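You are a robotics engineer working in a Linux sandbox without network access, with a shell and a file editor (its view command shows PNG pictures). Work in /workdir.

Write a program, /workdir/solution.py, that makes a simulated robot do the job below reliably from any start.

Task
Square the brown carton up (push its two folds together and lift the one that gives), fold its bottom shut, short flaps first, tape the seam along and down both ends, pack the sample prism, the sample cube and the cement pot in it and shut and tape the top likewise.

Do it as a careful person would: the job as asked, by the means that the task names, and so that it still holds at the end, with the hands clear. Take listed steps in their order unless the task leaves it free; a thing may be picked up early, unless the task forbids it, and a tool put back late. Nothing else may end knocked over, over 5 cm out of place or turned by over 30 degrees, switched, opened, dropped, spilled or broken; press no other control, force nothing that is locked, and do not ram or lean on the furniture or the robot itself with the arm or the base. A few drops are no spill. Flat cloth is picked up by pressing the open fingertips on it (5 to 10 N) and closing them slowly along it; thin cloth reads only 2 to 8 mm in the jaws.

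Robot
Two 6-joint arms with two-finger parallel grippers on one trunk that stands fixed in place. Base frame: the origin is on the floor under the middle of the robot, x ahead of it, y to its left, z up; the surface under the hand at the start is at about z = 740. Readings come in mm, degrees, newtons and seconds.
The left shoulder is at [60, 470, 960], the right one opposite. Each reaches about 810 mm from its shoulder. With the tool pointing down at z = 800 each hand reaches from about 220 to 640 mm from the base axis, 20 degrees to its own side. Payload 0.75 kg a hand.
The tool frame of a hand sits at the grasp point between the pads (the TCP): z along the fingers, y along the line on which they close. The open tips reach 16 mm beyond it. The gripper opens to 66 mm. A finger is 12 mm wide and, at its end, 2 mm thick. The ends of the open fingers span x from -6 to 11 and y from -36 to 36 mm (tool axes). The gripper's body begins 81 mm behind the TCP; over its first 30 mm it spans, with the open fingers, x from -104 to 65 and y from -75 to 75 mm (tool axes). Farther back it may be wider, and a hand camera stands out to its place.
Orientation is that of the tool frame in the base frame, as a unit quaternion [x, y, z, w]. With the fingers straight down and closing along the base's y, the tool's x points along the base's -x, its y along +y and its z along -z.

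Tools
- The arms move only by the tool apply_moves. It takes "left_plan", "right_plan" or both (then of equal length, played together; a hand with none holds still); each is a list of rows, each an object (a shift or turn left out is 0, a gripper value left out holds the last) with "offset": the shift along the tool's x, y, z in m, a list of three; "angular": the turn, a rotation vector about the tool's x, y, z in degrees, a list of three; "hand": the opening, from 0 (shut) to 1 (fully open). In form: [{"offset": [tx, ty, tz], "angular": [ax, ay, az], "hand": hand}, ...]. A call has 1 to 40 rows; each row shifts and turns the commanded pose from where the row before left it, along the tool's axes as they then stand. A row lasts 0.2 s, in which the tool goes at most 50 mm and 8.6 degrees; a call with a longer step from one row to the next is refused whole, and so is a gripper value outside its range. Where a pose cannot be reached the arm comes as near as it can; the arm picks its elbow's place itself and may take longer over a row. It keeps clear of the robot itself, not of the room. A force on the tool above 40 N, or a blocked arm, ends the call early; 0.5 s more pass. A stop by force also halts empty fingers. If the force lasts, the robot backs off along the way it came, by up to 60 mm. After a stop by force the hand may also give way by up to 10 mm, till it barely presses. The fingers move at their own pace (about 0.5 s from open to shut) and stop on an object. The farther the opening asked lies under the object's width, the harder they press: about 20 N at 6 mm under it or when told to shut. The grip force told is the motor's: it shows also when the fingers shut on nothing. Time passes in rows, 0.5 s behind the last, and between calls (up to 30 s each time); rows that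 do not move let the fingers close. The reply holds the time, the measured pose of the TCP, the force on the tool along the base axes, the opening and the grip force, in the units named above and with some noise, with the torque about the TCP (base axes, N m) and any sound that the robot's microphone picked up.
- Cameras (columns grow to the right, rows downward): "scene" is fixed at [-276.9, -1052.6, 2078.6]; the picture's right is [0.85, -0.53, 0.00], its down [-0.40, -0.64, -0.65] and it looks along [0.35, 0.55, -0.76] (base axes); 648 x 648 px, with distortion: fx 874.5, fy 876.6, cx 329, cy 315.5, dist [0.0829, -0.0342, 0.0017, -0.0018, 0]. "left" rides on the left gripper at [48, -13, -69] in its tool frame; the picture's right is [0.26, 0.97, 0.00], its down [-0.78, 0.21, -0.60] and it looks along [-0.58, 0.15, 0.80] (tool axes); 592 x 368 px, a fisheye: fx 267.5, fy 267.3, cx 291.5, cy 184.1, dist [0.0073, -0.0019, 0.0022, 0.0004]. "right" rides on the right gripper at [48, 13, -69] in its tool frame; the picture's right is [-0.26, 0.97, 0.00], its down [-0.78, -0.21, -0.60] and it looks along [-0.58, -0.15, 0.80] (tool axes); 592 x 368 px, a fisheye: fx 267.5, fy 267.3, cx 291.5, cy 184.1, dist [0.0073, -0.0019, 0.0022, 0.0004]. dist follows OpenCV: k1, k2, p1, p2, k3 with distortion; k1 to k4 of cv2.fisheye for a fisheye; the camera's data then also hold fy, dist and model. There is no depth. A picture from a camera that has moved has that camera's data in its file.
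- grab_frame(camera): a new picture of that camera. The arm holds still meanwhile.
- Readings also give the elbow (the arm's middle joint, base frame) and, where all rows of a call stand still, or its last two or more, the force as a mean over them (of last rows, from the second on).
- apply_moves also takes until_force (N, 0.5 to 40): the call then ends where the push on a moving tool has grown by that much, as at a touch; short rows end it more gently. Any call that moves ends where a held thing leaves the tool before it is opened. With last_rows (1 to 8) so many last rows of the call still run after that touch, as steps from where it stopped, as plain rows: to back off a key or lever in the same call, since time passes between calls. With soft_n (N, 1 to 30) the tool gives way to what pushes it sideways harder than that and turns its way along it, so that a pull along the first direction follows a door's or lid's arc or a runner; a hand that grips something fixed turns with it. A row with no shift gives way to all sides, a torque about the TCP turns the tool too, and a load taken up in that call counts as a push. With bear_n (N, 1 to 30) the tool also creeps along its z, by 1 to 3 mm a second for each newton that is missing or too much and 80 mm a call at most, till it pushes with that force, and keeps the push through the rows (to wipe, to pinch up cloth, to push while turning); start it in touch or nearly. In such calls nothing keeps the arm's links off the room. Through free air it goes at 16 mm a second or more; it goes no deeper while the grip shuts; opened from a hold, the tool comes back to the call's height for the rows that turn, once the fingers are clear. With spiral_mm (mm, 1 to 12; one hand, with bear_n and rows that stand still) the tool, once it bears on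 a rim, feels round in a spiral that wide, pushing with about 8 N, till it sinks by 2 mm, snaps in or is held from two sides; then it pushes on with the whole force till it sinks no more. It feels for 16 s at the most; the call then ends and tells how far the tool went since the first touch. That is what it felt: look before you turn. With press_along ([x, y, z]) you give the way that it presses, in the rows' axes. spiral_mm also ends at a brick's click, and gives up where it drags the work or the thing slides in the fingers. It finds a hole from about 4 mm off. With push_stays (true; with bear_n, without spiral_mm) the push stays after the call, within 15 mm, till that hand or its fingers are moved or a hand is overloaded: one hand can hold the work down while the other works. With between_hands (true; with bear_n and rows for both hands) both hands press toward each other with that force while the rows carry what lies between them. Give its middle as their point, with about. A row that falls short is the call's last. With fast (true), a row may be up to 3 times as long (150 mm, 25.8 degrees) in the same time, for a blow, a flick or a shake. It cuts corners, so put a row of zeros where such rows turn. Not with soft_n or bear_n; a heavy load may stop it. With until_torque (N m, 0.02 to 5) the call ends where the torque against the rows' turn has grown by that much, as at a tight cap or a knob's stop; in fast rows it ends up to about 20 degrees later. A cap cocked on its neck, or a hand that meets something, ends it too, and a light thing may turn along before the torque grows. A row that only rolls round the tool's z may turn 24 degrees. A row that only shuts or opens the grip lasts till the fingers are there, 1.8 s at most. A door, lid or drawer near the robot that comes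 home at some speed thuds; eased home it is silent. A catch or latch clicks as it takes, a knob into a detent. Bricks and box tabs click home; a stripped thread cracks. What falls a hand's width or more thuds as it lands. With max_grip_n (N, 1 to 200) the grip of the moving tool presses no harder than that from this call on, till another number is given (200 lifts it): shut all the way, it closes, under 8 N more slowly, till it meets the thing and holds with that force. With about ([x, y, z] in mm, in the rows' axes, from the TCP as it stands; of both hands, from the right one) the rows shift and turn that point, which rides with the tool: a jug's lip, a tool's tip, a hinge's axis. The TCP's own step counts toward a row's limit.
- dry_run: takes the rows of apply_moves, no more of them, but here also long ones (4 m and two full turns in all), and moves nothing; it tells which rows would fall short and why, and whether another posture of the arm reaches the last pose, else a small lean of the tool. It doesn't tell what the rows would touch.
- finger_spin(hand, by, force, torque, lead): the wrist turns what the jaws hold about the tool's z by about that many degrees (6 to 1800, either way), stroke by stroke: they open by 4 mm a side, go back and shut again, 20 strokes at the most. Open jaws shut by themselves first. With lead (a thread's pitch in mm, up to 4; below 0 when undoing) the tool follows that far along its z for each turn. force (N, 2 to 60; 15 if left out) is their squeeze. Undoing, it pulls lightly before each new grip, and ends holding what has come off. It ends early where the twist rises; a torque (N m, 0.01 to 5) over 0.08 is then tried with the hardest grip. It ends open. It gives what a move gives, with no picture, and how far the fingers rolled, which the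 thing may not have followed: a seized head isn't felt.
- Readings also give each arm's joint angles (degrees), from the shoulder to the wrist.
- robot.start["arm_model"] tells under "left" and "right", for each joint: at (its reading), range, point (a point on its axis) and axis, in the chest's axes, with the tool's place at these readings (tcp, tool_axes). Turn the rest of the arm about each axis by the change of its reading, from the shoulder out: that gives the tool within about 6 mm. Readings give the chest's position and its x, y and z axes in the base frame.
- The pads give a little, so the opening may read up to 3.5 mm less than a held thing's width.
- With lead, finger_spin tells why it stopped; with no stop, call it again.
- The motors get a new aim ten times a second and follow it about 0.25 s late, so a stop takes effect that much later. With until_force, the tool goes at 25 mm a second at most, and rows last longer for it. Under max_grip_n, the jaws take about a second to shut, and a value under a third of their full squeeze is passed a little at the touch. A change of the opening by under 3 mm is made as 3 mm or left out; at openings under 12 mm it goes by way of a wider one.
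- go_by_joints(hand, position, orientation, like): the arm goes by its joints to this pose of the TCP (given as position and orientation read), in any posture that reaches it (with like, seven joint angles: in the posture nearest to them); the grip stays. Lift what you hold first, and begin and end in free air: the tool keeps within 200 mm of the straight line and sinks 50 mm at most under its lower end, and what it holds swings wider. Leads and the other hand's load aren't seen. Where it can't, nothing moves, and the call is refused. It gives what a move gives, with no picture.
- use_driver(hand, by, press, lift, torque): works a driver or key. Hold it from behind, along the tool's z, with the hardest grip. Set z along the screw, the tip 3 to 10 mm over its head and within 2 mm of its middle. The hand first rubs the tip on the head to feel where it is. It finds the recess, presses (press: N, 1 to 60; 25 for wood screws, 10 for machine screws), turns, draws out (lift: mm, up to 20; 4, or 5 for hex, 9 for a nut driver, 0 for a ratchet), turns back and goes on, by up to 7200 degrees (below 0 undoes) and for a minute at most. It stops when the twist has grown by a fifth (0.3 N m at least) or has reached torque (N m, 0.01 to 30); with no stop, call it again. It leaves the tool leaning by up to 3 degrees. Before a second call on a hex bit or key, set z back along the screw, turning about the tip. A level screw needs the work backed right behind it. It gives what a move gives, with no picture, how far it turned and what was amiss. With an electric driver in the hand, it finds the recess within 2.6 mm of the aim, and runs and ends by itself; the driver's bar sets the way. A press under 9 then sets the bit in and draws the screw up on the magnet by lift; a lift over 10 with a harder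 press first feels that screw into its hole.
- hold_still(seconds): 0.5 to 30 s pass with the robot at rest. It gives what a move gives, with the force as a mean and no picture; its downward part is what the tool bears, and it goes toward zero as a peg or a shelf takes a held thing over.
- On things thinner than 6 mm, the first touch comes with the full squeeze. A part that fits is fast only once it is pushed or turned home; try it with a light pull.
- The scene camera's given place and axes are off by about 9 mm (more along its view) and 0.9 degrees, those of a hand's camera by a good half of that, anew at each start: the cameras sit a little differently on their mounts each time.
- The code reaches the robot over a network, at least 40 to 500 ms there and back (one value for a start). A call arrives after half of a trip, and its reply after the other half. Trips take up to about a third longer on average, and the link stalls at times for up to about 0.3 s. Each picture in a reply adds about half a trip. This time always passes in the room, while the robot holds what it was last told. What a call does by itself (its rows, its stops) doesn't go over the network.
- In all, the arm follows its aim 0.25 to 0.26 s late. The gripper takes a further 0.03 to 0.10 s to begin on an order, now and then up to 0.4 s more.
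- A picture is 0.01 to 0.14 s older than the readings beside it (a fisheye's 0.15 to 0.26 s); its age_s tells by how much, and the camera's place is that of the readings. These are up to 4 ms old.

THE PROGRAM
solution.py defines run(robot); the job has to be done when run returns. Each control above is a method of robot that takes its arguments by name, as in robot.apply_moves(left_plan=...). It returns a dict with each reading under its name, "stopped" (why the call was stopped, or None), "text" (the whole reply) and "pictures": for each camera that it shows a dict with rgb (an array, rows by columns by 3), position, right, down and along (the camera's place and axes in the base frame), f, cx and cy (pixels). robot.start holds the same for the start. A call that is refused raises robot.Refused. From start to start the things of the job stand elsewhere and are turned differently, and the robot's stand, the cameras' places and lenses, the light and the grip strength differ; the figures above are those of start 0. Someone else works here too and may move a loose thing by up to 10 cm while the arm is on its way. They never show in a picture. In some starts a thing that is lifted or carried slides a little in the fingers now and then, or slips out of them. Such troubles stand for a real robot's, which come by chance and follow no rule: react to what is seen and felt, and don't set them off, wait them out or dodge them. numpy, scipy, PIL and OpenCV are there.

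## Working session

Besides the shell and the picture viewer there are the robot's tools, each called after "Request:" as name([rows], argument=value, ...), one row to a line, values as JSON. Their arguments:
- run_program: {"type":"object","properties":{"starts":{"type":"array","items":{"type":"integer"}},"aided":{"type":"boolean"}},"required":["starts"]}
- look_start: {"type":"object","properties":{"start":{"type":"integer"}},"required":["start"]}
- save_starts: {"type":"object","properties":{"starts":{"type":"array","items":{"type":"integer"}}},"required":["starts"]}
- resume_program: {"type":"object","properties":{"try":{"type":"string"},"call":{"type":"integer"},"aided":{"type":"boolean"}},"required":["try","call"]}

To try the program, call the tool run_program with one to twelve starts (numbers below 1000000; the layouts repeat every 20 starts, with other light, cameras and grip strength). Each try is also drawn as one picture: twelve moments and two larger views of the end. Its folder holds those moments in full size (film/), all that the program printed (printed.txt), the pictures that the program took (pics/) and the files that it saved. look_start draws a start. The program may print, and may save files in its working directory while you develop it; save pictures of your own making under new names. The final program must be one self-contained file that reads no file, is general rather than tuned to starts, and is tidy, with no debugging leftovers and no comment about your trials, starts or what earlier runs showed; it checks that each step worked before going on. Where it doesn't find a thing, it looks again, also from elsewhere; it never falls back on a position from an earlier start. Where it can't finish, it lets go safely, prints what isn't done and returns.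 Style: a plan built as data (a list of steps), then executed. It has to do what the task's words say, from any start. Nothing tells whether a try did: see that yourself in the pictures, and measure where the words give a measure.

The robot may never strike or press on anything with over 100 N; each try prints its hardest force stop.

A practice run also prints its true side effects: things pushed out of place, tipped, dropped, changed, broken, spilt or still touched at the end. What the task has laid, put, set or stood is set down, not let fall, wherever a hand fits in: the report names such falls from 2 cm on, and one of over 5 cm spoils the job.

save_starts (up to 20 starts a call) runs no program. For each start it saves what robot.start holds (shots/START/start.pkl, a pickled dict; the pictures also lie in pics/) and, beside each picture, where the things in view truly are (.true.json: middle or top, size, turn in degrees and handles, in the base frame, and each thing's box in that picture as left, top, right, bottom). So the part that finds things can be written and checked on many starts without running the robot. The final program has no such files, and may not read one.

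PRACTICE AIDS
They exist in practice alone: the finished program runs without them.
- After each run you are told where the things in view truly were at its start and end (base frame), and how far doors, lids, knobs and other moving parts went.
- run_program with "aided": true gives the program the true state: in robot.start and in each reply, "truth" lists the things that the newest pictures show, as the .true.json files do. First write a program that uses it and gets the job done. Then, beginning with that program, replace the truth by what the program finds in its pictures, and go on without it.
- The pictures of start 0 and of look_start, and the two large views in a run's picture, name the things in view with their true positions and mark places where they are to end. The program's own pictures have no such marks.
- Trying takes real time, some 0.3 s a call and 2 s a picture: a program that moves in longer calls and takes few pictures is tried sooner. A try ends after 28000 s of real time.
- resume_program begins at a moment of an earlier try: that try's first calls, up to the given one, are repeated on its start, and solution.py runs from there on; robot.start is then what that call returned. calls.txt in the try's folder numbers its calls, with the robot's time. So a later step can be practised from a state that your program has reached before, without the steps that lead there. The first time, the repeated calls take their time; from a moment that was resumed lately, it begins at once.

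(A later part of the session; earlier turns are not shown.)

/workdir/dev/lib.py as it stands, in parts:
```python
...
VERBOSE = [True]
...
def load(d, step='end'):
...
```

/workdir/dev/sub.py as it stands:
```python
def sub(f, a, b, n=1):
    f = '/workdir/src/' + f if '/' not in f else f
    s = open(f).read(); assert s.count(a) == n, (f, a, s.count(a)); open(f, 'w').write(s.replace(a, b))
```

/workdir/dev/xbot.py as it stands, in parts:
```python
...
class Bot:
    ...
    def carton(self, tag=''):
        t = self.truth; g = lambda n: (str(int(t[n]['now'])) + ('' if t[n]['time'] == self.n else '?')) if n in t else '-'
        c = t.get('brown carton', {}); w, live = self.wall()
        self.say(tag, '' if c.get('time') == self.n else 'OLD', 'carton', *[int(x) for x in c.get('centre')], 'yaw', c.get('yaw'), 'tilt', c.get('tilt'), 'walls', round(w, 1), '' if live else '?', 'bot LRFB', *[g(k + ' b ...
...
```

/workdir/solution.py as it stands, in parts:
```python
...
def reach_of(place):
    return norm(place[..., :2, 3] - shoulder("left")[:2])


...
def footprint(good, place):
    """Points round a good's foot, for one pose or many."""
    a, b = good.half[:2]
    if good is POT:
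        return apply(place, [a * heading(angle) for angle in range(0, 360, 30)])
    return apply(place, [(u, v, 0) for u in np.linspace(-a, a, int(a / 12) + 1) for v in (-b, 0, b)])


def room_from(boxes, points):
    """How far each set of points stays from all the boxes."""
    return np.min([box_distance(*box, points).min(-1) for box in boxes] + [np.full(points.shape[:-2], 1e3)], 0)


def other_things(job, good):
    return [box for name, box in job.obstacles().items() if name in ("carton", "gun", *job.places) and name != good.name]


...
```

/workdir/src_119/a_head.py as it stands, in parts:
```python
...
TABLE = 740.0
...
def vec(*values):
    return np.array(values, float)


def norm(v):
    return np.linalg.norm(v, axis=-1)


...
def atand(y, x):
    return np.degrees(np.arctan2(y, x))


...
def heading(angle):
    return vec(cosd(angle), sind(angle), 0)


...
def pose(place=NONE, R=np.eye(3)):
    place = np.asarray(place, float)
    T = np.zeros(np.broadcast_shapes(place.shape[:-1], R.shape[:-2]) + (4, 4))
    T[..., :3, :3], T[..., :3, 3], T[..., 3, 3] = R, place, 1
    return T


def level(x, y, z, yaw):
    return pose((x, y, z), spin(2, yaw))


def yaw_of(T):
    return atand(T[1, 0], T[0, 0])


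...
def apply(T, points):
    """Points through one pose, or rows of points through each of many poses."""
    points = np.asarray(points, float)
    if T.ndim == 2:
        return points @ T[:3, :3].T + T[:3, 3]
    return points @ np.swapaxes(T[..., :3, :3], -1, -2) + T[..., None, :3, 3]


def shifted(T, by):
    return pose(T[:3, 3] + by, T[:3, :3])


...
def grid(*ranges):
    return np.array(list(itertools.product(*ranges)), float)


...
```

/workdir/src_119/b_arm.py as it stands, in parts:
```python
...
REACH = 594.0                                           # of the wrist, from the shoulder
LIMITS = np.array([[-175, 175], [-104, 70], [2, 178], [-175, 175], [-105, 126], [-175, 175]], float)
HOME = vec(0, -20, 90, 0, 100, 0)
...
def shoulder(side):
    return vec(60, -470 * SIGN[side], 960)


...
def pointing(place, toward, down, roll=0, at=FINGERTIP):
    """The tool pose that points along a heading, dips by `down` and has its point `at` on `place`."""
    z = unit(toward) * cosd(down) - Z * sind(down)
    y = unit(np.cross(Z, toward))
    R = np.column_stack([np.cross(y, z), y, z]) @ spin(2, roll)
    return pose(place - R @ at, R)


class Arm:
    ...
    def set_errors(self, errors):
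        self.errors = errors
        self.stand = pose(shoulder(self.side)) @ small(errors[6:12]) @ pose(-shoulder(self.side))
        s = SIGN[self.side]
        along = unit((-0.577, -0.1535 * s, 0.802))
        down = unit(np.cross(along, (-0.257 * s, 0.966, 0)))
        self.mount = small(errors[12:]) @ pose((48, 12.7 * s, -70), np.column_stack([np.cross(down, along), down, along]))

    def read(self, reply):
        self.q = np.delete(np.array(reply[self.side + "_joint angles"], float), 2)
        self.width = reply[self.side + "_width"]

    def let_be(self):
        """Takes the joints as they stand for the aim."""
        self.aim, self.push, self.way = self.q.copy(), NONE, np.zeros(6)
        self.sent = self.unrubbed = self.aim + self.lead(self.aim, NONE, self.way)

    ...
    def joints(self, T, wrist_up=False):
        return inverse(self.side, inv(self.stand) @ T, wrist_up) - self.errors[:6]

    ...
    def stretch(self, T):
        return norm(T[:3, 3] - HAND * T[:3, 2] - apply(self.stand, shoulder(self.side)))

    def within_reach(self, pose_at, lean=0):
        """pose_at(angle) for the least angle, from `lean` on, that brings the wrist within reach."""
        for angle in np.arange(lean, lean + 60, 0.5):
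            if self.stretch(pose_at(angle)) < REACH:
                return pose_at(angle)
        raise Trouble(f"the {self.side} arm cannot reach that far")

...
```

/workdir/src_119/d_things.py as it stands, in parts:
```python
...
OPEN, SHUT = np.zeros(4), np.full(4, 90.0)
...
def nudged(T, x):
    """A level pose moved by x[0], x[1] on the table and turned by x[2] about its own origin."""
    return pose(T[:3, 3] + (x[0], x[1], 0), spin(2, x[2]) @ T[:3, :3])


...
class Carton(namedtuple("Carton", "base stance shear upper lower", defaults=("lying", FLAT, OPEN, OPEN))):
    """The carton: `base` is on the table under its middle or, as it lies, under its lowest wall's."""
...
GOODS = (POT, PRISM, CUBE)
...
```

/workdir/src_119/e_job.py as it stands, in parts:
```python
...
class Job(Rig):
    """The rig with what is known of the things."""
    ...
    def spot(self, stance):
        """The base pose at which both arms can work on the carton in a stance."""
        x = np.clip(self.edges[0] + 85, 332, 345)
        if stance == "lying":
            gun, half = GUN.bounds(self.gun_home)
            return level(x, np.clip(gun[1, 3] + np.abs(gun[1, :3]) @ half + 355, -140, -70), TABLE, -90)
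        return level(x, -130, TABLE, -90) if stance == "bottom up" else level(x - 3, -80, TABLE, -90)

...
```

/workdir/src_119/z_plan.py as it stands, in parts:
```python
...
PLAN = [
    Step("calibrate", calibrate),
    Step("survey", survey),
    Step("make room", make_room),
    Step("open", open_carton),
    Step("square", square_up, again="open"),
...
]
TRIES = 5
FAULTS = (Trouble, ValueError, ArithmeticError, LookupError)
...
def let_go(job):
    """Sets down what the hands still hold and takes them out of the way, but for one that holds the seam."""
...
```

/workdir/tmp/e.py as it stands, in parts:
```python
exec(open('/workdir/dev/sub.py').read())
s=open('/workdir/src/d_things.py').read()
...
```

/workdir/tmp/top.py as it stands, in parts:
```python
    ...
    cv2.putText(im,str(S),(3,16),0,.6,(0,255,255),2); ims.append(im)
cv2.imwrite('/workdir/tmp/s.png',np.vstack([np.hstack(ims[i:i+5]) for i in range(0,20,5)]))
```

```bash
cd /workdir && cat > dev/goods_stress.py <<'E'
"""goods_stress.py N [p] : kinematic stress of the goods steps with random errors and shoves"""
import sys, os
os.environ['OMP_NUM_THREADS']='1'
exec(open('/workdir/dev/lib.py').read())
VERBOSE[0] = '-v' in sys.argv
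KNOWN = pickle.load(open('/workdir/dev/known.pkl', 'rb'))
class _F: share = 1; count = 99
class _V:
    def sees(self, p): return np.ones(len(p), bool)
    def project(self, p): return p[:, :2]
    def sample(self, name, uv): return np.full(len(uv), 1.0 * (name == 'red'))
class Dry(Job):
    def call(self, control, **a):
        self.n += 1
        for s, arm in self.arms.items():
            for r in a.get(s + '_plan', []):
                if 'hand' in r: arm.width = max(66 * r['hand'], self.thick.get(s, 0) if r['hand'] == 0 else 0)
            arm.q = arm.aim.copy()
        return dict(stopped=None)
    def look(self, *a, **k): return _V()
    def measure_carton(self, *h, **k): return [_V()] * 3
    def find_goods(self, goods):
        for g in goods:
            if g.name not in self.places: self.places[g.name] = self.lost[g.name]
def fit_on_table(views, solid, guess, reach=0, close=False): return guess, _F
def truth_hold(*a): pass
def truth_place(*a): pass
def shove(job, good):
    rng = job.rng; P = job.places[good.name]
    for _ in range(200):
        Q = level(*(P[:2, 3] + rng.uniform(30, 100) * heading(rng.uniform(0, 360))[:2]), TABLE, yaw_of(P) + rng.uniform(-25, 25))
        pts = footprint(good, Q)
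        if room_from(other_things(job, good), pts) > 10 and pts[:, 0].min() > job.edges[0] and pts[:, 1].max() < job.edges[1] and reach_of(Q) < MAXREACH:
            job.places[good.name] = Q; job.acts.append(f"shove {good.name.split()[1]} {np.round(Q[:2, 3]).astype(int)} {yaw_of(Q):.0f} r{reach_of(Q):.0f}"); return True
def look_again(job, good, reach=0, least=0):
    job.thick['left'] = 2 * good.half[1] - 2
    if job.shoves and job.rng.random() < 0.15:
        job.shoves -= 1
        return not shove(job, good)
    return True
for f in ('drag_in_jaws', 'drag_by_top', 'put_down'):
    def wrapf(f=f, o=globals()[f]):
        def w(job, good, *a):
            g = job.holds['left'][0] if f == 'put_down' else good
            job.acts.append(f[-4:] + '?'); o(job, good, *a); job.acts[-1:] = [f"{f[-4:]} {g.name.split()[1]} {np.round(job.places[g.name][:2, 3]).astype(int)}"]
        globals()[f] = w
    wrapf()
MAXREACH = 800
def dry(seed):
    s = seed % 20; job = Dry(NoRobot); job.n = 0; job.thick = {}; job.rng = rng = np.random.default_rng(seed); job.acts = []; job.shoves = 1; job.lost = {}
    for a in job.arms.values():
        a.set_errors(rng.uniform(-1, 1, 18) * vec(2, 1, 1, 6, 2, 2, 4, 4, 4, .5, .5, .5, 5, 3, 7, .5, .5, .3)); a.q = HOME.copy(); a.let_be()
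    P = lambda t: level(*(vec(*t[0][:2]) + rng.normal(0, 2, 2)), TABLE, t[1] + rng.normal(0, 1)); k = KNOWN[s]
    job.carton = Carton(P(k['brown carton'])); job.gun = job.gun_home = P(k['blue tape gun']); job.edges = k.get('edges', (230, 330))
    job.places = {g.name: P(k[g.name]) for g in GOODS}; job.margin = 18
    far = apply(job.carton.base, grid((-120, 290), (142,), (0,)))[:, 0].max()
    job.unknown = {"beyond": (pose((far + 300, -250, 870)), vec(300, 350, 140))}
    said = []
    for step in [p for p in PLAN if p.name == 'make room' or p.name.startswith('pack')]:
        if step.name == 'pack prism':
            job.carton = Carton(nudged(job.spot('upright'), rng.uniform(-1, 1, 3) * (14, 14, 4)), 'upright', 88.0, OPEN, OPEN + 90)
        for t in range(5):
            try:
                if t: let_go(job)
                step.action(job, *step.arguments); break
            except Trouble as e:
                said.append(f'{step.name}: {e}')
                if VERBOSE[0]: traceback.print_exc()
        else:
            print(seed, s, 'FAIL', said[-2:], *job.acts[-6:], flush=True); return
    said = [x for x in said if 'too far out' not in x]
    if said or len(job.acts) > 11 or VERBOSE[0]: print(seed, s, 'ok', said, len(job.acts), *job.acts[:4 if not VERBOSE[0] else 99], flush=True)
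for seed in eval(sys.argv[1]): dry(seed)
E
(time timeout 500 python3 dev/goods_stress.py "range(0,100)" > tmp/g0.txt 2>&1 & time timeout 500 python3 dev/goods_stress.py "range(100,200)" > tmp/g1.txt 2>&1; wait) 2>&1 | grep real; cat tmp/g0.txt tmp/g1.txt | cut -c1-300
```

```text
real	2m14.648s
real	2m17.688s
```

```bash
cd /workdir && python3 dev/goods_stress.py "[19,39,11]" -v 2>&1 | grep -v aside | grep -v shown | cut -c1-300; sed -i 's/job.shoves = 1;/job.shoves = 3;/; s/job.rng.random() < 0.15/job.rng.random() < 0.22/; s/len(job.acts) > 11/len(job.acts) > 17/' dev/goods_stress.py; (timeout 560 python3 dev/goods_stress.py "range(200,440)" > tmp/g0.txt 2>&1 & timeout 560 python3 dev/goods_stress.py "range(500,740)" > tmp/g1.txt 2>&1; wait); cat tmp/g0.txt tmp/g1.txt | cut -c1-330
```

```text
19 19 ok [] 7 _top prism [356  67] _top cube [524 105] down? down prism [550 245] _top prism [514 261] down pot [440 150] down cube [530 120]
Traceback (most recent call last):
  File "/workdir/dev/goods_stress.py", line 65, in dry
    step.action(job, *step.arguments); break
    ~~~~~~~~~~~^^^^^^^^^^^^^^^^^^^^^^
  File "<string>", line 1694, in make_room
  File "<string>", line 1683, in arrange
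  File "<string>", line 1621, in take
  File "<string>", line 1567, in grasp
Trouble: the sample cube lies too far out to be lifted
  let go False [-388.03   86.55  -25.14]
39 19 ok [] 6 _top prism [354  65] down pot [450 130] _top cube [523 104] down prism [380 260] shove cube [573  96] -11 r635 jaws cube [537 122]
11 11 ok [] 5 down? down pot [628 243] down pot [630 260] _top prism [484 204] down cube [540 130]
267 7 ok ['make room: the left arm cannot reach [684.  75. 805.]', 'make room: the left arm cannot reach [684.  75. 805.]', 'make room: the left arm cannot reach [684.  75. 805.]', 'make room: the left arm cannot reach [684.  75. 805.]'] 10 _top prism [400 103] _top? shove cube [684  75] -148 r738 _top?
297 17 ok ['make room: the sample cube is out of reach'] 6 down? down cube [496  36] jaws? shove cube [591  38] -135 r684
327 7 FAIL ['make room: the left arm cannot reach that far', 'make room: the left arm cannot reach that far'] _top? shove cube [664 -24] -120 r780 _top? _top? _top? _top?
347 7 ok ['make room: the sample cube is out of reach'] 7 _top? shove prism [436 110] -51 r521 _top prism [410 113] jaws?
385 5 FAIL ['make room: the left arm cannot reach [617. -16. 798.]', 'make room: the left arm cannot reach [586. -67. 800.]'] down pot [320 270] _top? _top? _top? _top? shove prism [587 -67] 175 r753
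425 5 ok ['pack cube: the sample cube is out of reach'] 7 _top? _top prism [486 208] shove pot [299 174] -76 r380 down pot [320 270]
501 1 ok ['pack cube: the sample cube is out of reach'] 8 _top? _top prism [474 190] down pot [380 270] down cube [550 130]
579 19 FAIL ['make room: the left arm cannot reach [681.  46. 807.]', 'make room: the left arm cannot reach [681.  46. 807.]'] _top? shove cube [682  45] 12 r754 _top? _top? _top? _top?
617 17 ok ['pack pot: the cement pot is out of reach'] 3 down cube [480 140] shove pot [620  97] -150 r673 _top pot [568 132]
629 9 ok ['pack pot: the cement pot is out of reach'] 6 down? down pot [577 130] shove cube [324 211] -86 r369 down cube [300 270]
636 16 ok ['make room: the sample cube is out of reach'] 8 _top prism [481 200] down pot [340 270] shove cube [514  45] 177 r622 shove cube [584  69] -161 r660
687 7 ok ['pack cube: the sample cube is out of reach'] 7 _top? _top prism [396  99] jaws cube [524 106] down prism [320 250]
707 7 FAIL ['make room: the left arm cannot reach that far', 'make room: the left arm cannot reach that far'] _top? shove cube [643 -42] -140 r776 _top? _top? _top? _top?
710 10 ok ['pack cube: the sample cube is out of reach'] 8 _top prism [437 141] down prism [450 180] down pot [310 270] down cube [520 240]
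```

```bash
cd /workdir && python3 dev/goods_stress.py "[579]" -v 2>&1 | grep -v aside | grep -v shown | cut -c1-200 | head -14; cat > tmp/t.py <<'E'
exec(open('/workdir/dev/lib.py').read())
job=Job(NoRobot); arm=job.left
for r in range(680,800,12):
    point=shoulder('left')*(1,1,0)+r*heading(-35)+790*Z
    try:
        T=arm.within_reach(lambda lean: pointing(point, heading(-35), 88-lean))
        H=shifted(T,-65*T[:3,2])
        T8=arm.within_reach(lambda lean: pointing(point+8*Z, heading(-35), 88-lean))
        print(r, round(atand(-T[2,2],norm(T[:2,2]))), arm.joints(T).round(), arm.joints(H).round(), H[:3,3].round())
    except Trouble as e: print(r,e)
E
python3 tmp/t.py
```

```text
Traceback (most recent call last):
  File "/workdir/dev/goods_stress.py", line 65, in dry
    step.action(job, *step.arguments); break
    ~~~~~~~~~~~^^^^^^^^^^^^^^^^^^^^^^
  File "<string>", line 1694, in make_room
  File "<string>", line 1676, in arrange
  File "<string>", line 1614, in pull_in
  File "/workdir/dev/goods_stress.py", line 45, in w
    job.acts.append(f[-4:] + '?'); o(job, good, *a); job.acts[-1:] = [f"{f[-4:]} {g.name.split()[1]} {np.round(job.places[g.name][:2, 3]).astype(int)}"]
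                                   ~^^^^^^^^^^^^^^^
  File "<string>", line 1605, in drag_by_top
  File "<string>", line 452, in move
  File "<string>", line 289, in nearest_joints
Trouble: the left arm cannot reach [681.  46. 807.]
680 66 [35. 65. 35.  0. 56. -0.] [35. 51. 50.  0. 55. -0.] [591.  98. 865.]
692 62 [35. 65. 35.  0. 52. -0.] [35. 51. 52.  0. 49. -0.] [598.  94. 863.]
704 58 [35. 66. 34. -0. 48. -0.] [35. 50. 54. -0. 44. -0.] [604.  89. 860.]
716 54 [35. 66. 35. -0. 43. -0.] [35. 50. 57. -0. 38. -0.] [610.  85. 857.]
728 50 [35. 67. 35.  0. 38. -0.] [35. 50. 59.  0. 31.  0.] [616.  81. 854.]
740 46 [35. 68. 35.  0. 34. -0.] [35. 50. 61.  0. 25. -0.] [622.  76. 850.]
752 42 [35. 70. 34.  0. 28. -0.] [35. 51. 63.  0. 18. -0.] [628.  72. 846.]
764 36 [35. 71. 35.  0. 21. -0.] [35. 52. 65.  0.  9. -0.] [634.  68. 840.]
776 30 [35. 73. 34.  0. 12. -0.] [  35.   54.   67.  180.    1. -180.] [639.  64. 833.]
788 the left arm cannot reach that far
```

```bash
cd /workdir && python3 - <<'E'
exec(open('dev/sub.py').read())
sub('src/b_arm.py','''            if self.stretch(pose_at(angle)) < REACH:
                return pose_at(angle)
''','''            T = pose_at(angle)
            if self.stretch(T) < REACH and self.joints(T)[1] < LIMITS[1, 1] - 4:
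                return T
''',1)
E
grep -n "within_reach" src/*.py | cut -c1-160; (timeout 560 python3 dev/goods_stress.py "[267,297,327,347,385,425,501,579,617,629,636,687,707,710]+list(range(800,900))" > tmp/g0.txt 2>&1 & timeout 560 python3 dev/goods_stress.py "range(900,1020)" > tmp/g1.txt 2>&1; wait); cat tmp/g0.txt tmp/g1.txt | cut -c1-330
```

```text
src/b_arm.py:133:    def within_reach(self, pose_at, lean=0):
src/f_goods.py:73:            T = arm.within_reach(lambda angle: pointing(top, toward, 90 - angle, at=PAD_POINT), lean)
src/f_goods.py:148:        return job.left.within_reach(lambda lean: pointing(point, outward, 88 - lean))
src/f_goods.py:197:    T = job.left.within_reach(lambda lean: turned(T, np.cross(outward, Z), lean, spot[:3, 3]))
src/f_goods.py:267:        return job.left.within_reach(hand, lean)
src/g_carton.py:307:    T = job.arms[side].within_reach(lambda turn: pointing(point, heading(bearing - turn), dip, stroke.roll))
src/h_tape.py:215:    return job.right.within_reach(hand), forward * job.carton.along - down * Z
327 7 FAIL ['make room: the left arm cannot reach that far', 'make room: the left arm cannot reach that far'] jaws? shove cube [664 -24] -120 r780 _top? _top? _top? _top?
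347 7 ok ['make room: the sample cube is out of reach'] 7 _top? shove prism [436 110] -51 r521 _top prism [410 113] jaws?
579 19 FAIL ['make room: the left arm cannot reach that far', 'make room: the left arm cannot reach that far'] _top? shove cube [682  45] 12 r754 _top? _top? _top? _top?
636 16 ok ['make room: the sample cube is out of reach'] 8 _top prism [481 200] down pot [340 270] shove cube [514  45] 177 r622 shove cube [584  69] -161 r660
707 7 FAIL ['make room: the left arm cannot reach that far', 'make room: the left arm cannot reach that far'] jaws? shove cube [643 -42] -140 r776 _top? _top? _top? _top?
983 3 ok ['pack cube: the sample cube is out of reach'] 9 down pot [360 270] _top prism [449 156] down prism [470 180] down cube [530 120]
1010 10 FAIL ['make room: the left arm cannot reach that far', 'make room: the left arm cannot reach that far'] _top? shove prism [617 -20] -138 r742 _top? _top? _top? _top?
```

```bash
cd /workdir && cat > dev/ends.py <<'E'
"""ends.py TRY : the last large view of each film"""
import sys,glob,cv2,numpy as np
ims=[]
for d in sorted(glob.glob(f'/workdir/runs/{int(sys.argv[1]):03d}_start*'),key=lambda d:int(d.split('start')[1])):
    im=cv2.imread(d+'/film.png'); im=im[600:1000,120:520].copy(); cv2.putText(im,d.split('_')[-1],(6,20),0,.6,(0,255,255),2); ims.append(im)
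while len(ims)%4: ims.append(0*ims[0])
cv2.imwrite('/workdir/tmp/s.png',np.vstack([np.hstack(ims[i:i+4]) for i in range(0,len(ims),4)]))
E
python3 dev/ends.py 119
```

```text
(no output)
```

View /workdir/tmp/s.png

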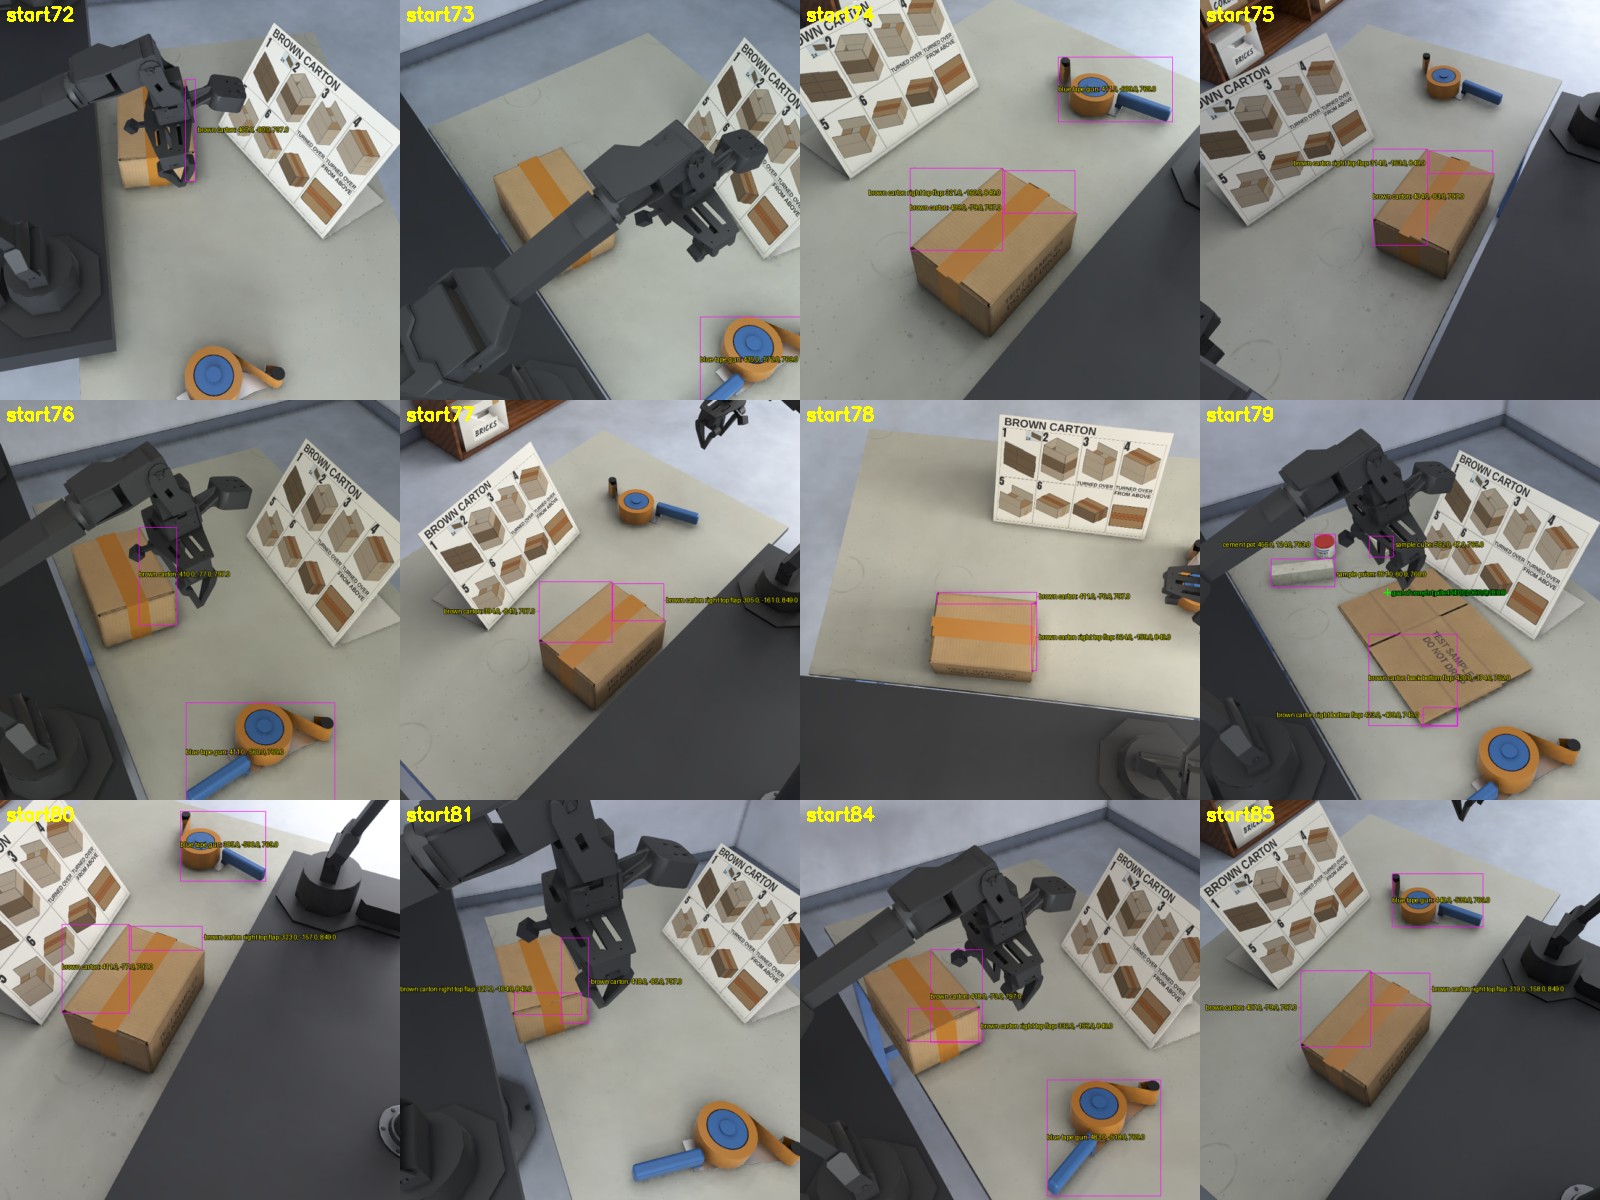

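```bash
cd /workdir && sed -n 285,330p src/g_carton.py; cat > tmp/t.py <<'E'
exec(open('/workdir/dev/lib.py').read())
job=Job(NoRobot); arm=job.left
for r in (700,730,745,760,775):
    point=shoulder('left')*(1,1,0)+r*heading(-35)+780*Z
    print(r,[(dip,int(arm.stretch(T)),int(np.nan_to_num(arm.joints(T)[1])),int(np.nan_to_num(arm.joints(T)[4]))) for dip in range(60,10,-6) for T in [pointing(point,heading(-35),dip)]])
E
python3 tmp/t.py
```

```text
        pivot = (goal.base[0, 3], goal.frame[2, 3] + height + lift)
        turn_between_hands(job, height * Z, (0, 0), down, int(stance == "bottom up" and toe == 0), pivot, goal, toe)


TOP, SEAM_FORCE = 57.3, 13.0                            # the shut flaps' height over the middle; what holds them
CREASE_ANGLES, CREASE_MOMENTS = (0, 12, 30, 60, 90, 160), vec(0, 200, 330, 420, 450, 500)    # N mm, of a long flap
# How a fingertip leads a flap: where on it, and with what heading (from the carton's x), dip and roll of the hand.
Stroke = namedtuple("Stroke", "flap offset radius bearing dips roll")
FOLD_LEFT = Stroke(LEFT, 0, 60, 0, (10, 58, 69, 85), 0)      # square to the flap at first, else the tips slide and the tube shears
FOLD_RIGHT = Stroke(RIGHT, 0, 60, 180, (10, 58, 69, 85), 0)
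HOLD_LEFT = Stroke(LEFT, 42, 40, 0, (33, 33, 33, 33), 0)
FOLD_NEAR = Stroke(NEAR, 10, 66, 70, (33, 45, 45, 45), 90)
FOLD_FAR = Stroke(FAR, -10, 56, 210, (50, 50, 50, 50), 0)
EASE_FAR = FOLD_FAR._replace(offset=0, radius=74)       # takes less force, for a carton that is not pushed back


def on_flap(job, side, stroke, angle, force=0.0, away=0.0, above=0.0):
    """The pose that has a fingertip on a flap at an angle, and a push that folds the flap on."""
    flap = job.carton.flap_frame(stroke.flap, angle)
    point = apply(flap, (stroke.offset, -3.3 - away, stroke.radius)) + above * Z
    bearing = yaw_of(job.carton.base) + stroke.bearing + (job.carton.shear - 90) * (stroke.flap % 2)
    dip = np.interp(angle, (0, 90, 130, 160), stroke.dips)
    T = job.arms[side].within_reach(lambda turn: pointing(point, heading(bearing - turn), dip, stroke.roll))
    return T, force * flap[:3, 1]


def come_to_flaps(job, **strokes):
    """Brings shut fingertips to just outside standing flaps."""
    job.approach_at_spot(lambda _: {side: on_flap(job, side, stroke, 0, away=55, above=45)[0] for side, stroke in strokes.items()})
    job.move(**{side: [on_flap(job, side, stroke, 0, away=away)[0] for away in (40, 14)] for side, stroke in strokes.items()})


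def fold(job, angles, **strokes):
    """Leads flaps through angles; each hand pushes as much more or less as it takes to keep up."""
    extra = dict.fromkeys(strokes, 0.0)
    for angle in angles:
        for _ in range(4):
            aims = {side: on_flap(job, side, stroke, angle, 1) for side, stroke in strokes.items()}
            forces = {side: np.interp(angle, CREASE_ANGLES, CREASE_MOMENTS) * (0.7 if stroke.flap % 2 else 1) / stroke.radius
                      for side, stroke in strokes.items()}
            job.move(speed=9, **{side: (T, max(forces[side] + extra[side], 0) * normal) for side, (T, normal) in aims.items()})
            lags = {side: (apply(T, FINGERTIP) - job.arms[side].tip) @ normal for side, (T, normal) in aims.items()}
            log('  fold', angle, *[f"{s[0]} lag {lags[s]:.1f} f {forces[s] + extra[s]:.1f} e {job.arms[s].tip - apply(aims[s][0], FINGERTIP)}" for s in aims], *flaps('top' if job.carton.stance == 'upright' else 'bottom'), brief('brown carton'))  #dev
            for side, (_, normal) in aims.items():
                extra[side] = np.clip(extra[side] + 0.6 * lags[side] / (job.arms[side].compliance(normal) + 0.7), -3, 4.5)
            if max(lags.values()) > 14 and angle <= FAR_ENOUGH:
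700 [(60, 594, 66, 49), (54, 575, 61, 35), (48, 557, 57, 22), (42, 542, 56, 11), (36, 529, 55, 1), (30, 519, 55, 9), (24, 511, 56, 18), (18, 507, 58, 28), (12, 507, 61, 36)]
730 [(60, 624, 0, 0), (54, 605, 0, 0), (48, 587, 66, 32), (42, 572, 63, 19), (36, 559, 61, 7), (30, 548, 61, 2), (24, 541, 61, 12), (18, 537, 63, 21), (12, 536, 65, 30)]
745 [(60, 639, 0, 0), (54, 620, 0, 0), (48, 602, 74, 40), (42, 587, 67, 24), (36, 574, 65, 12), (30, 563, 64, 1), (24, 556, 64, 8), (18, 551, 66, 18), (12, 550, 68, 26)]
760 [(60, 654, 0, 0), (54, 635, 0, 0), (48, 617, 0, 0), (42, 602, 75, 32), (36, 589, 70, 17), (30, 578, 68, 5), (24, 571, 68, 4), (18, 566, 69, 14), (12, 565, 71, 22)]
775 [(60, 669, 0, 0), (54, 650, 0, 0), (48, 632, 0, 0), (42, 617, 0, 0), (36, 604, 79, 26), (30, 593, 74, 11), (24, 585, 72, 0), (18, 581, 73, 9), (12, 579, 75, 18)]
```

```bash
cd /workdir && sed -i 's/self.joints(T)\[1\] < LIMITS\[1, 1\] - 4:/self.joints(T)[1] < LIMITS[1, 1] - 3.5:/' src/b_arm.py && ls runs/119_start81 && head -5 runs/119_start81/calls.txt | cut -c1-200; grep -n -i -B3 -A3 "force\b\|stop" runs/119_start81/calls.txt | cut -c1-200 | head -40; grep -n -i "stop\|reach" runs/119_start72/calls.txt | cut -c1-200 | head
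```

```text
calls.txt
film
film.png
pics
printed.txt
solution.py
1 1.2 s go_by_joints
2 2.6 s go_by_joints
3 4.2 s go_by_joints
4 5.8 s go_by_joints
5 7.7 s go_by_joints
```

```bash
cd /workdir && for f in runs/{09[1-9],1[01]?}_start*/log.txt; do awk -v f=$(echo $f | cut -d/ -f2) '/=====/{s=$3" "$4; n=substr($1,2)+0} /TROUBLE.*right hand.*left the tool/{print s, substr($1,2)-n, f}' $f; done 2>/dev/null | sort | awk '{k=$1" "$2; a[k]=a[k]" "$3"("substr($4,1,3)":"substr($4,10)")"} END{for(k in a) print k":"a[k]}' | cut -c1-900
```

```text
tape top: 3(102:39) 3(102:39)
take gun: 17(093:18) 17(102:25) 18(093:17) 19(093:15) 19(102:35) 20(094:18) 22(093:15) 23(102:39) 24(106:35) 24(112:55) 24(112:56) 24(118:63)
gun back: 3(111:49) 4(106:20) 4(112:51)
tape bottom: 159(102:24) 3(118:63)
centre bottom: 6(116:63)
```

```bash
cd /workdir && sed -n 100,330p src/d_things.py
```

```text
    if score < 0.25:
        raise Trouble("the flat carton is not to be seen")
    return level(x, y, TABLE, yaw) @ pose(-HALF_WIDE * X)


# A good's frame stands on the table under its middle; the hand closes along its y.
Good = namedtuple("Good", "name half weight solid")
PRISM = Good("sample prism", vec(80, 20, 20), 5.5, block((0, 0, 20), (80, 20, 20), "grey"))
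CUBE = Good("sample cube", vec(25, 25, 25), 2.7, block((0, 0, 25), (25, 25, 25), "grey"))
POT = Good("cement pot", vec(27, 27, 23), 1.0, drum((0, 0, 43), 26.2, 2.9, "red") + drum((0, 0, 19), 25.5, 19, "", 4))
GOODS = (POT, PRISM, CUBE)

# The tape gun's frame is on the table under its middle as it lies, x from the handle to the roller.
ROLL, ROLLER, GUN_CENTRE = vec(34.5, 9.5, 32), vec(141, -52, 31), vec(15, -5, 22)
HANDLE = vec(-89.5, -17, 30)
GUN = (drum(ROLL, 52, 24, "orange") + drum(ROLL, 35.5, 24.5, "blue") + drum(ROLLER, 12, 25, "", 3)
       + block((106, -12.5, 32), (51, 0.3, 24), "orange", -61) + block((12, -6.5, 2.5), (52, 29.5, 1.5), "")
       + block((86, -20, 2.5), (50, 20, 1.5), "", -41) + block((48, -33, 2.5), (88, 9, 1.5), "", -8.5)
       + block(HANDLE, (63.5, 10.5, 11), "blue") + block(HANDLE, (63.5, 9, 14.5), "blue")
       + block(HANDLE, (63.5, 5.5, 16), "blue") + block((-33, -17, 12), (7, 10, 8), "blue"))
HELD_GUN = GUN + drum(ROLLER, 12.3, 24, "orange", 4)    # from the side, the tape is seen round the roller
# How it can rest on the table: face up, face down, on either edge, and on its head.
GUN_RESTS = [pose(height * Z, spin(1, -slope) @ spin(0, roll)) for height, slope, roll in
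             ((0, 0, 0), (56, 3.7, 180), (46, 7, 90), (48.5, 21, -90), (85, -49, -90))]
GUN_BALLS = np.array([(*ROLL, 58), (*ROLLER, 28), (100, -25, 30, 34), (-60, -17, 30, 20), (-100, -17, 30, 20),
                      (-138, -17, 30, 20)])


def fit_on_table(views, solid, guess, reach=0, close=False):
    """A solid's pose on the table near a guess, which may be off by `reach`; and the fit."""
    if reach:
        moves = table_moves(guess, reach, reach / 7, 10, 2.5)
        guess = moves[sweep(views, solid.at(guess), moves, reach / 7)] @ guess
    reaches, step, slack = ((5, 3, 2), 4, 1) if close else ((7, 4, 3), 6, 0)
    found = fit(views, lambda x: solid.at(nudged(guess, x)), (8, 8, 8), reaches, step, slack)
    return nudged(guess, found.x), found


def good_candidates(views, good, plane):
    """Poses at which the pictures show something like a good's top: the pot's red lid, or four edges in the grey."""
    top, (a, b) = TABLE + 2 * good.half[2], good.half[:2]

    def lid(yaw):
        red = plane.votes(views, "red", top, 0.08)
        return plane.respond(red, yaw, 45, lambda u, v: contrast(np.hypot(u, v) < 25, np.hypot(u, v) < 42))

    def side(yaw, distance, half_length):
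        across, along = (np.abs(slopes @ heading(angle)[:2]) for angle in (yaw, yaw + 90))
        edges = (np.clip(across - along, 0, 0.02).sum(0) / (shown.sum(0) + 0.5)).astype(np.float32)
        return plane.respond(edges, yaw, a + 20, lambda u, v: evenly(rectangle(u - distance, v, 2.5, half_length - 2)))

    def four_sides(yaw):
        sides = [side(yaw, a, b), side(yaw + 90, b, a), side(yaw + 180, a, b), side(yaw + 270, b, a)]
        return np.minimum(sides, 0.008).sum(0) + np.min(sides, 0)

    if good is POT:
        found = plane.peaks([0], lid, 2)
    else:
        slopes, shown = map(np.array, zip(*(plane.slopes(view, "grey", top) for view in views)))
        found = plane.peaks(range(0, 180 if a > b else 90, 5), four_sides, 5)
    return [level(x, y, TABLE, yaw) for _, x, y, yaw in found]


def find_good(views, good, plane, others, least):
    """A good's pose on the table, or None; `others` are (good, pose) of those known to lie elsewhere."""
    best, place = least, None
    for guess in good_candidates(views, good, plane):
        T, found = fit_on_table(views, good.solid, guess)
        log('   candidate', good.name, T[:2, 3], yaw_of(T), found.count, found.share)  #dev
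        apart = all(box_distance(P, other.half, T[:3, 3]) > good.half[1] - 6 for other, P in others)
        if apart and found.count >= 14 and found.share > best:
            best, place = found.share, T
    return place


def leaning(slope, roll):
    """The gun's pose with its lowest point on the table, its handle raised by a slope."""
    T = pose(NONE, spin(1, slope) @ spin(0, roll))
    middle, half = GUN.at(T).bounds(np.eye(4))
    return shifted(T, (half[2] - middle[2, 3]) * Z)


def lies_level(place):
    """Whether the gun rests on the table alone."""
    return any(np.abs((place[2] - rest[2] - (0, 0, 0, TABLE)) / (0.1, 0.2, 0.2, 10)).max() < 1 for rest in GUN_RESTS)


def find_gun(views, fallen):
    """The tape gun's pose, found by its blue handle and its roll; or None. One that has fallen may lean on something."""
    plane = TopView((100, 800), (-950, 200), 5)
    votes = lru_cache(None)(lambda tint, z: plane.votes(views, tint, z, {"blue": 0.12, "orange": 0.06}[tint]))
    marks = [("blue", HANDLE + along * X) for along in span(50, 20)] + [("orange", ROLL + 44 * heading(a)) for a in (0, 90, 270)]

    def likeliest(rest):
        def score_at(yaw):
            points = [(tint, apply(level(0, 0, TABLE, yaw) @ rest, mark)) for tint, mark in marks]
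            return sum(np.roll(votes(tint, round(p[2], -1)), np.rint(-p[:2] / plane.cell).astype(int), (0, 1)) for tint, p in points)

        score, x, y, yaw = plane.peaks(range(0, 360, 6), score_at)[0]
        return score, level(x, y, TABLE, yaw) @ rest

    def fit_freely(guess):
        moves = pose(apply(guess, HANDLE)) @ pose(NONE, from_rotvec(np.outer(span(24, 8), guess[:3, 0]))) @ pose(-apply(guess, HANDLE))
        moves = (table_moves(guess, 12, 4, 4, 4)[:, None] @ moves).reshape(-1, 4, 4)
        guess = moves[sweep(views, GUN.at(guess), moves, 4)] @ guess
        found = fit(views, lambda x: GUN.at(guess @ small(x)), (8, 8, 8, 8, 6, 6), (9, 7, 5, 4, 3), 6)
        return guess @ small(found.x), found

    fits = [fit_on_table(views, GUN, turned(guess, Z, turn, apply(guess, HANDLE)), 28)
            for _, guess in map(likeliest, GUN_RESTS) for turn in (0, 180)]
    place, found = max(fits, key=lambda pair: merit(pair[1], 0.45))
    log('   gun', place[:3, 3], yaw_of(place), place[2, :3], found.count, found.share, [int(merit(f, 0.45)) for T, f in fits])  #dev
    if fallen:
        leans = [max((likeliest(leaning(slope, roll)) for slope in (-40, -25, 12, 22, 32, 42, 54)), key=lambda pair: pair[0])[1]
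                 for roll in range(0, 360, 45)]
        fits = [fit_freely(guess) for guess in leans]
        log('    leaning', [(int(merit(f, 0.45)), int(-90 * T[2, 0] / 1.5)) for T, f in fits])  #dev
        place, found = max([(place, found)] + [pair for pair in fits if not lies_level(pair[0])],
                           key=lambda pair: merit(pair[1], 0.45) * (1.3 if pair[0] is place else 1))
    on_roll = sum((GUN.tints[match.box] == "orange").sum() for match in found.matches)
    log('    on roll', on_roll, found.count, found.share)  #dev
    return place if merit(found, 0.45) > 30 and on_roll > 0.2 * found.count else None


def find_table_edges(views):
    """The least x and the greatest y of the table top, where its colour ends."""
    plane = TopView((180, 640), (-120, 560), 4)
    warmth, light = (plane.median(views, name, TABLE) for name in ("brown", "grey"))
    across = np.median(warmth[plane.xs > 300], 0)
    fall = across[:-4] - across[4:]
    left = plane.ys[2:-2][np.argmax(fall * (plane.ys[2:-2] > 150))] if fall.max() > 0.012 else plane.ys[-1]
    strip = (plane.ys > 0) & (plane.ys < left - 20)
    change = np.median((np.abs(warmth[3:] - warmth[:-3]) * 3 + np.abs(light[3:] - light[:-3]))[:, strip], 1)
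    edges = plane.xs[1:-2][(change > 0.06) & (plane.xs[1:-2] < 330)]
    log('   table', fall.max(), change.max())  #dev
    return (edges.max() if len(edges) else plane.xs[0]), left


class Calibration:
    """Finds the errors of arms and cameras, and the flat carton's pose, from sights of its outline."""

    def __init__(self, rig, sheet):
        self.rig, self.guess, self.sheet, self.sights = rig, sheet, sheet, []
        self.x = np.zeros(45)
        self.sigma = np.r_[ERROR_SPREAD, ERROR_SPREAD, 9, 9, 14, 1, 1, 1, 40, 40, 6]

    def add(self, view):
        """Takes a picture in, if the carton's outline is found in it."""
        solid = Carton(self.sheet).solid
        eye = pose(view.T[:3, 3], view.T[:3, :3])
        reach = 9 if view.fisheye else 2.5
        turns = grid(span(reach, reach / 10), span(reach, reach / 10), span(6, 3))
        moves = eye @ pose(NONE, from_rotvec(turns)) @ inv(eye)
        solid = solid.at(moves[sweep([view], solid, moves)])
        found = fit([view], lambda x: solid.at(eye @ small(x) @ inv(eye)), (15, 15, 15, 4, 4, 4), (14, 10, 6, 4, 3))
        if found.share < 0.7 or found.count < 40:
            return False
        m = found.matches[0]
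        self.sights.append((view, apply(inv(self.sheet), Carton(self.sheet).solid.points(m.box, m.local)), m))
        for scale in (20, 4, 1):
            self.x = robust_fit(self.misses, self.x, self.sigma, scale, 2)
        self.install(self.x)
        return True

    def install(self, x):
        for arm, errors in zip(self.rig.arms.values(), (x[:18], x[18:36])):
            if not np.array_equal(errors, arm.errors):
                arm.set_errors(errors)
        self.rig.scene_shift, self.sheet = small(x[36:42]), nudged(self.guess, x[42:])

    def update(self, view):
        """Gives a picture its camera's pose by the errors as now known."""
        arm = self.rig.arms.get(view.camera)
        view.T = arm.tool(view.q) @ arm.mount if arm else view.given @ self.rig.scene_shift
        return view

    def misses(self, x):
        self.install(x)
        return np.concatenate([((self.update(view).project(apply(self.sheet, points)) - m.uv) * m.normal).sum(1)
                               for view, points, m in self.sights])

    def agreement(self):
        """For each picture, the share of its edge points that are in accord with the rest."""
        close = np.abs(self.misses(self.x)) < 2
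        ends = np.cumsum([len(points) for _, points, _ in self.sights])
        return np.array([part.mean() for part in np.split(close, ends[:-1])])

    def weed(self):
        """Leaves out the pictures that disagree with the rest; gives for each picture whether it was kept."""
        kept = self.agreement() > 0.75
        self.sights = list(itertools.compress(self.sights, kept))
        self.x = robust_fit(self.misses, self.x, self.sigma, 1, 4) if kept.any() else self.x
        self.install(self.x)
        return kept

    def more_in_sight(self, scene):
        """Whether the arms now leave the scene camera a part of the outline that none of its pictures has shown."""
        solid, now = Carton(self.sheet).solid, copy(scene)
        now.hiding = np.vstack([arm.bulk(False) for arm in self.rig.arms.values()])
        line = outline_in(now, solid, 12)
        points = solid.points(line.box, line.local)
        for view, _, _ in self.sights:
            points = points[~view.sees(points)] if view.camera == scene.camera else points
        return len(points) > 8

    def postures(self, side):
        """Joint angles from which a hand sees the carton, each as unlike the earlier ones as can be."""
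        middle = apply(self.sheet, (HALF_WIDE + 50 * SIGN[side], 0, 0))
        places = middle + grid(span(210, 70), span(280, 70), (200, 270, 340))
        places = places[(norm(places - middle) < 400) & (norm(places - middle) > 240)]
        q, _ = self.rig.viewpoints(side, middle, places, room=45)
        q = q[(np.abs(q[:, 3]) < 115) & (np.abs(q[:, 5]) < 150)]
        weights = vec(2, 2, 1.5, 1, 1, 0.6)
        novelty = norm((q - HOME) * weights)
        chosen = q[np.argmin(novelty)]
        while True:
            yield chosen
            novelty = np.minimum(novelty, norm((q - chosen) * weights))
            chosen = q[np.argmax(novelty)]
```

```bash
cd /workdir && sed -i 's/^TRIES = 5/TRIES = 8/' src/z_plan.py && dev/build
```

```text
(no output)
```

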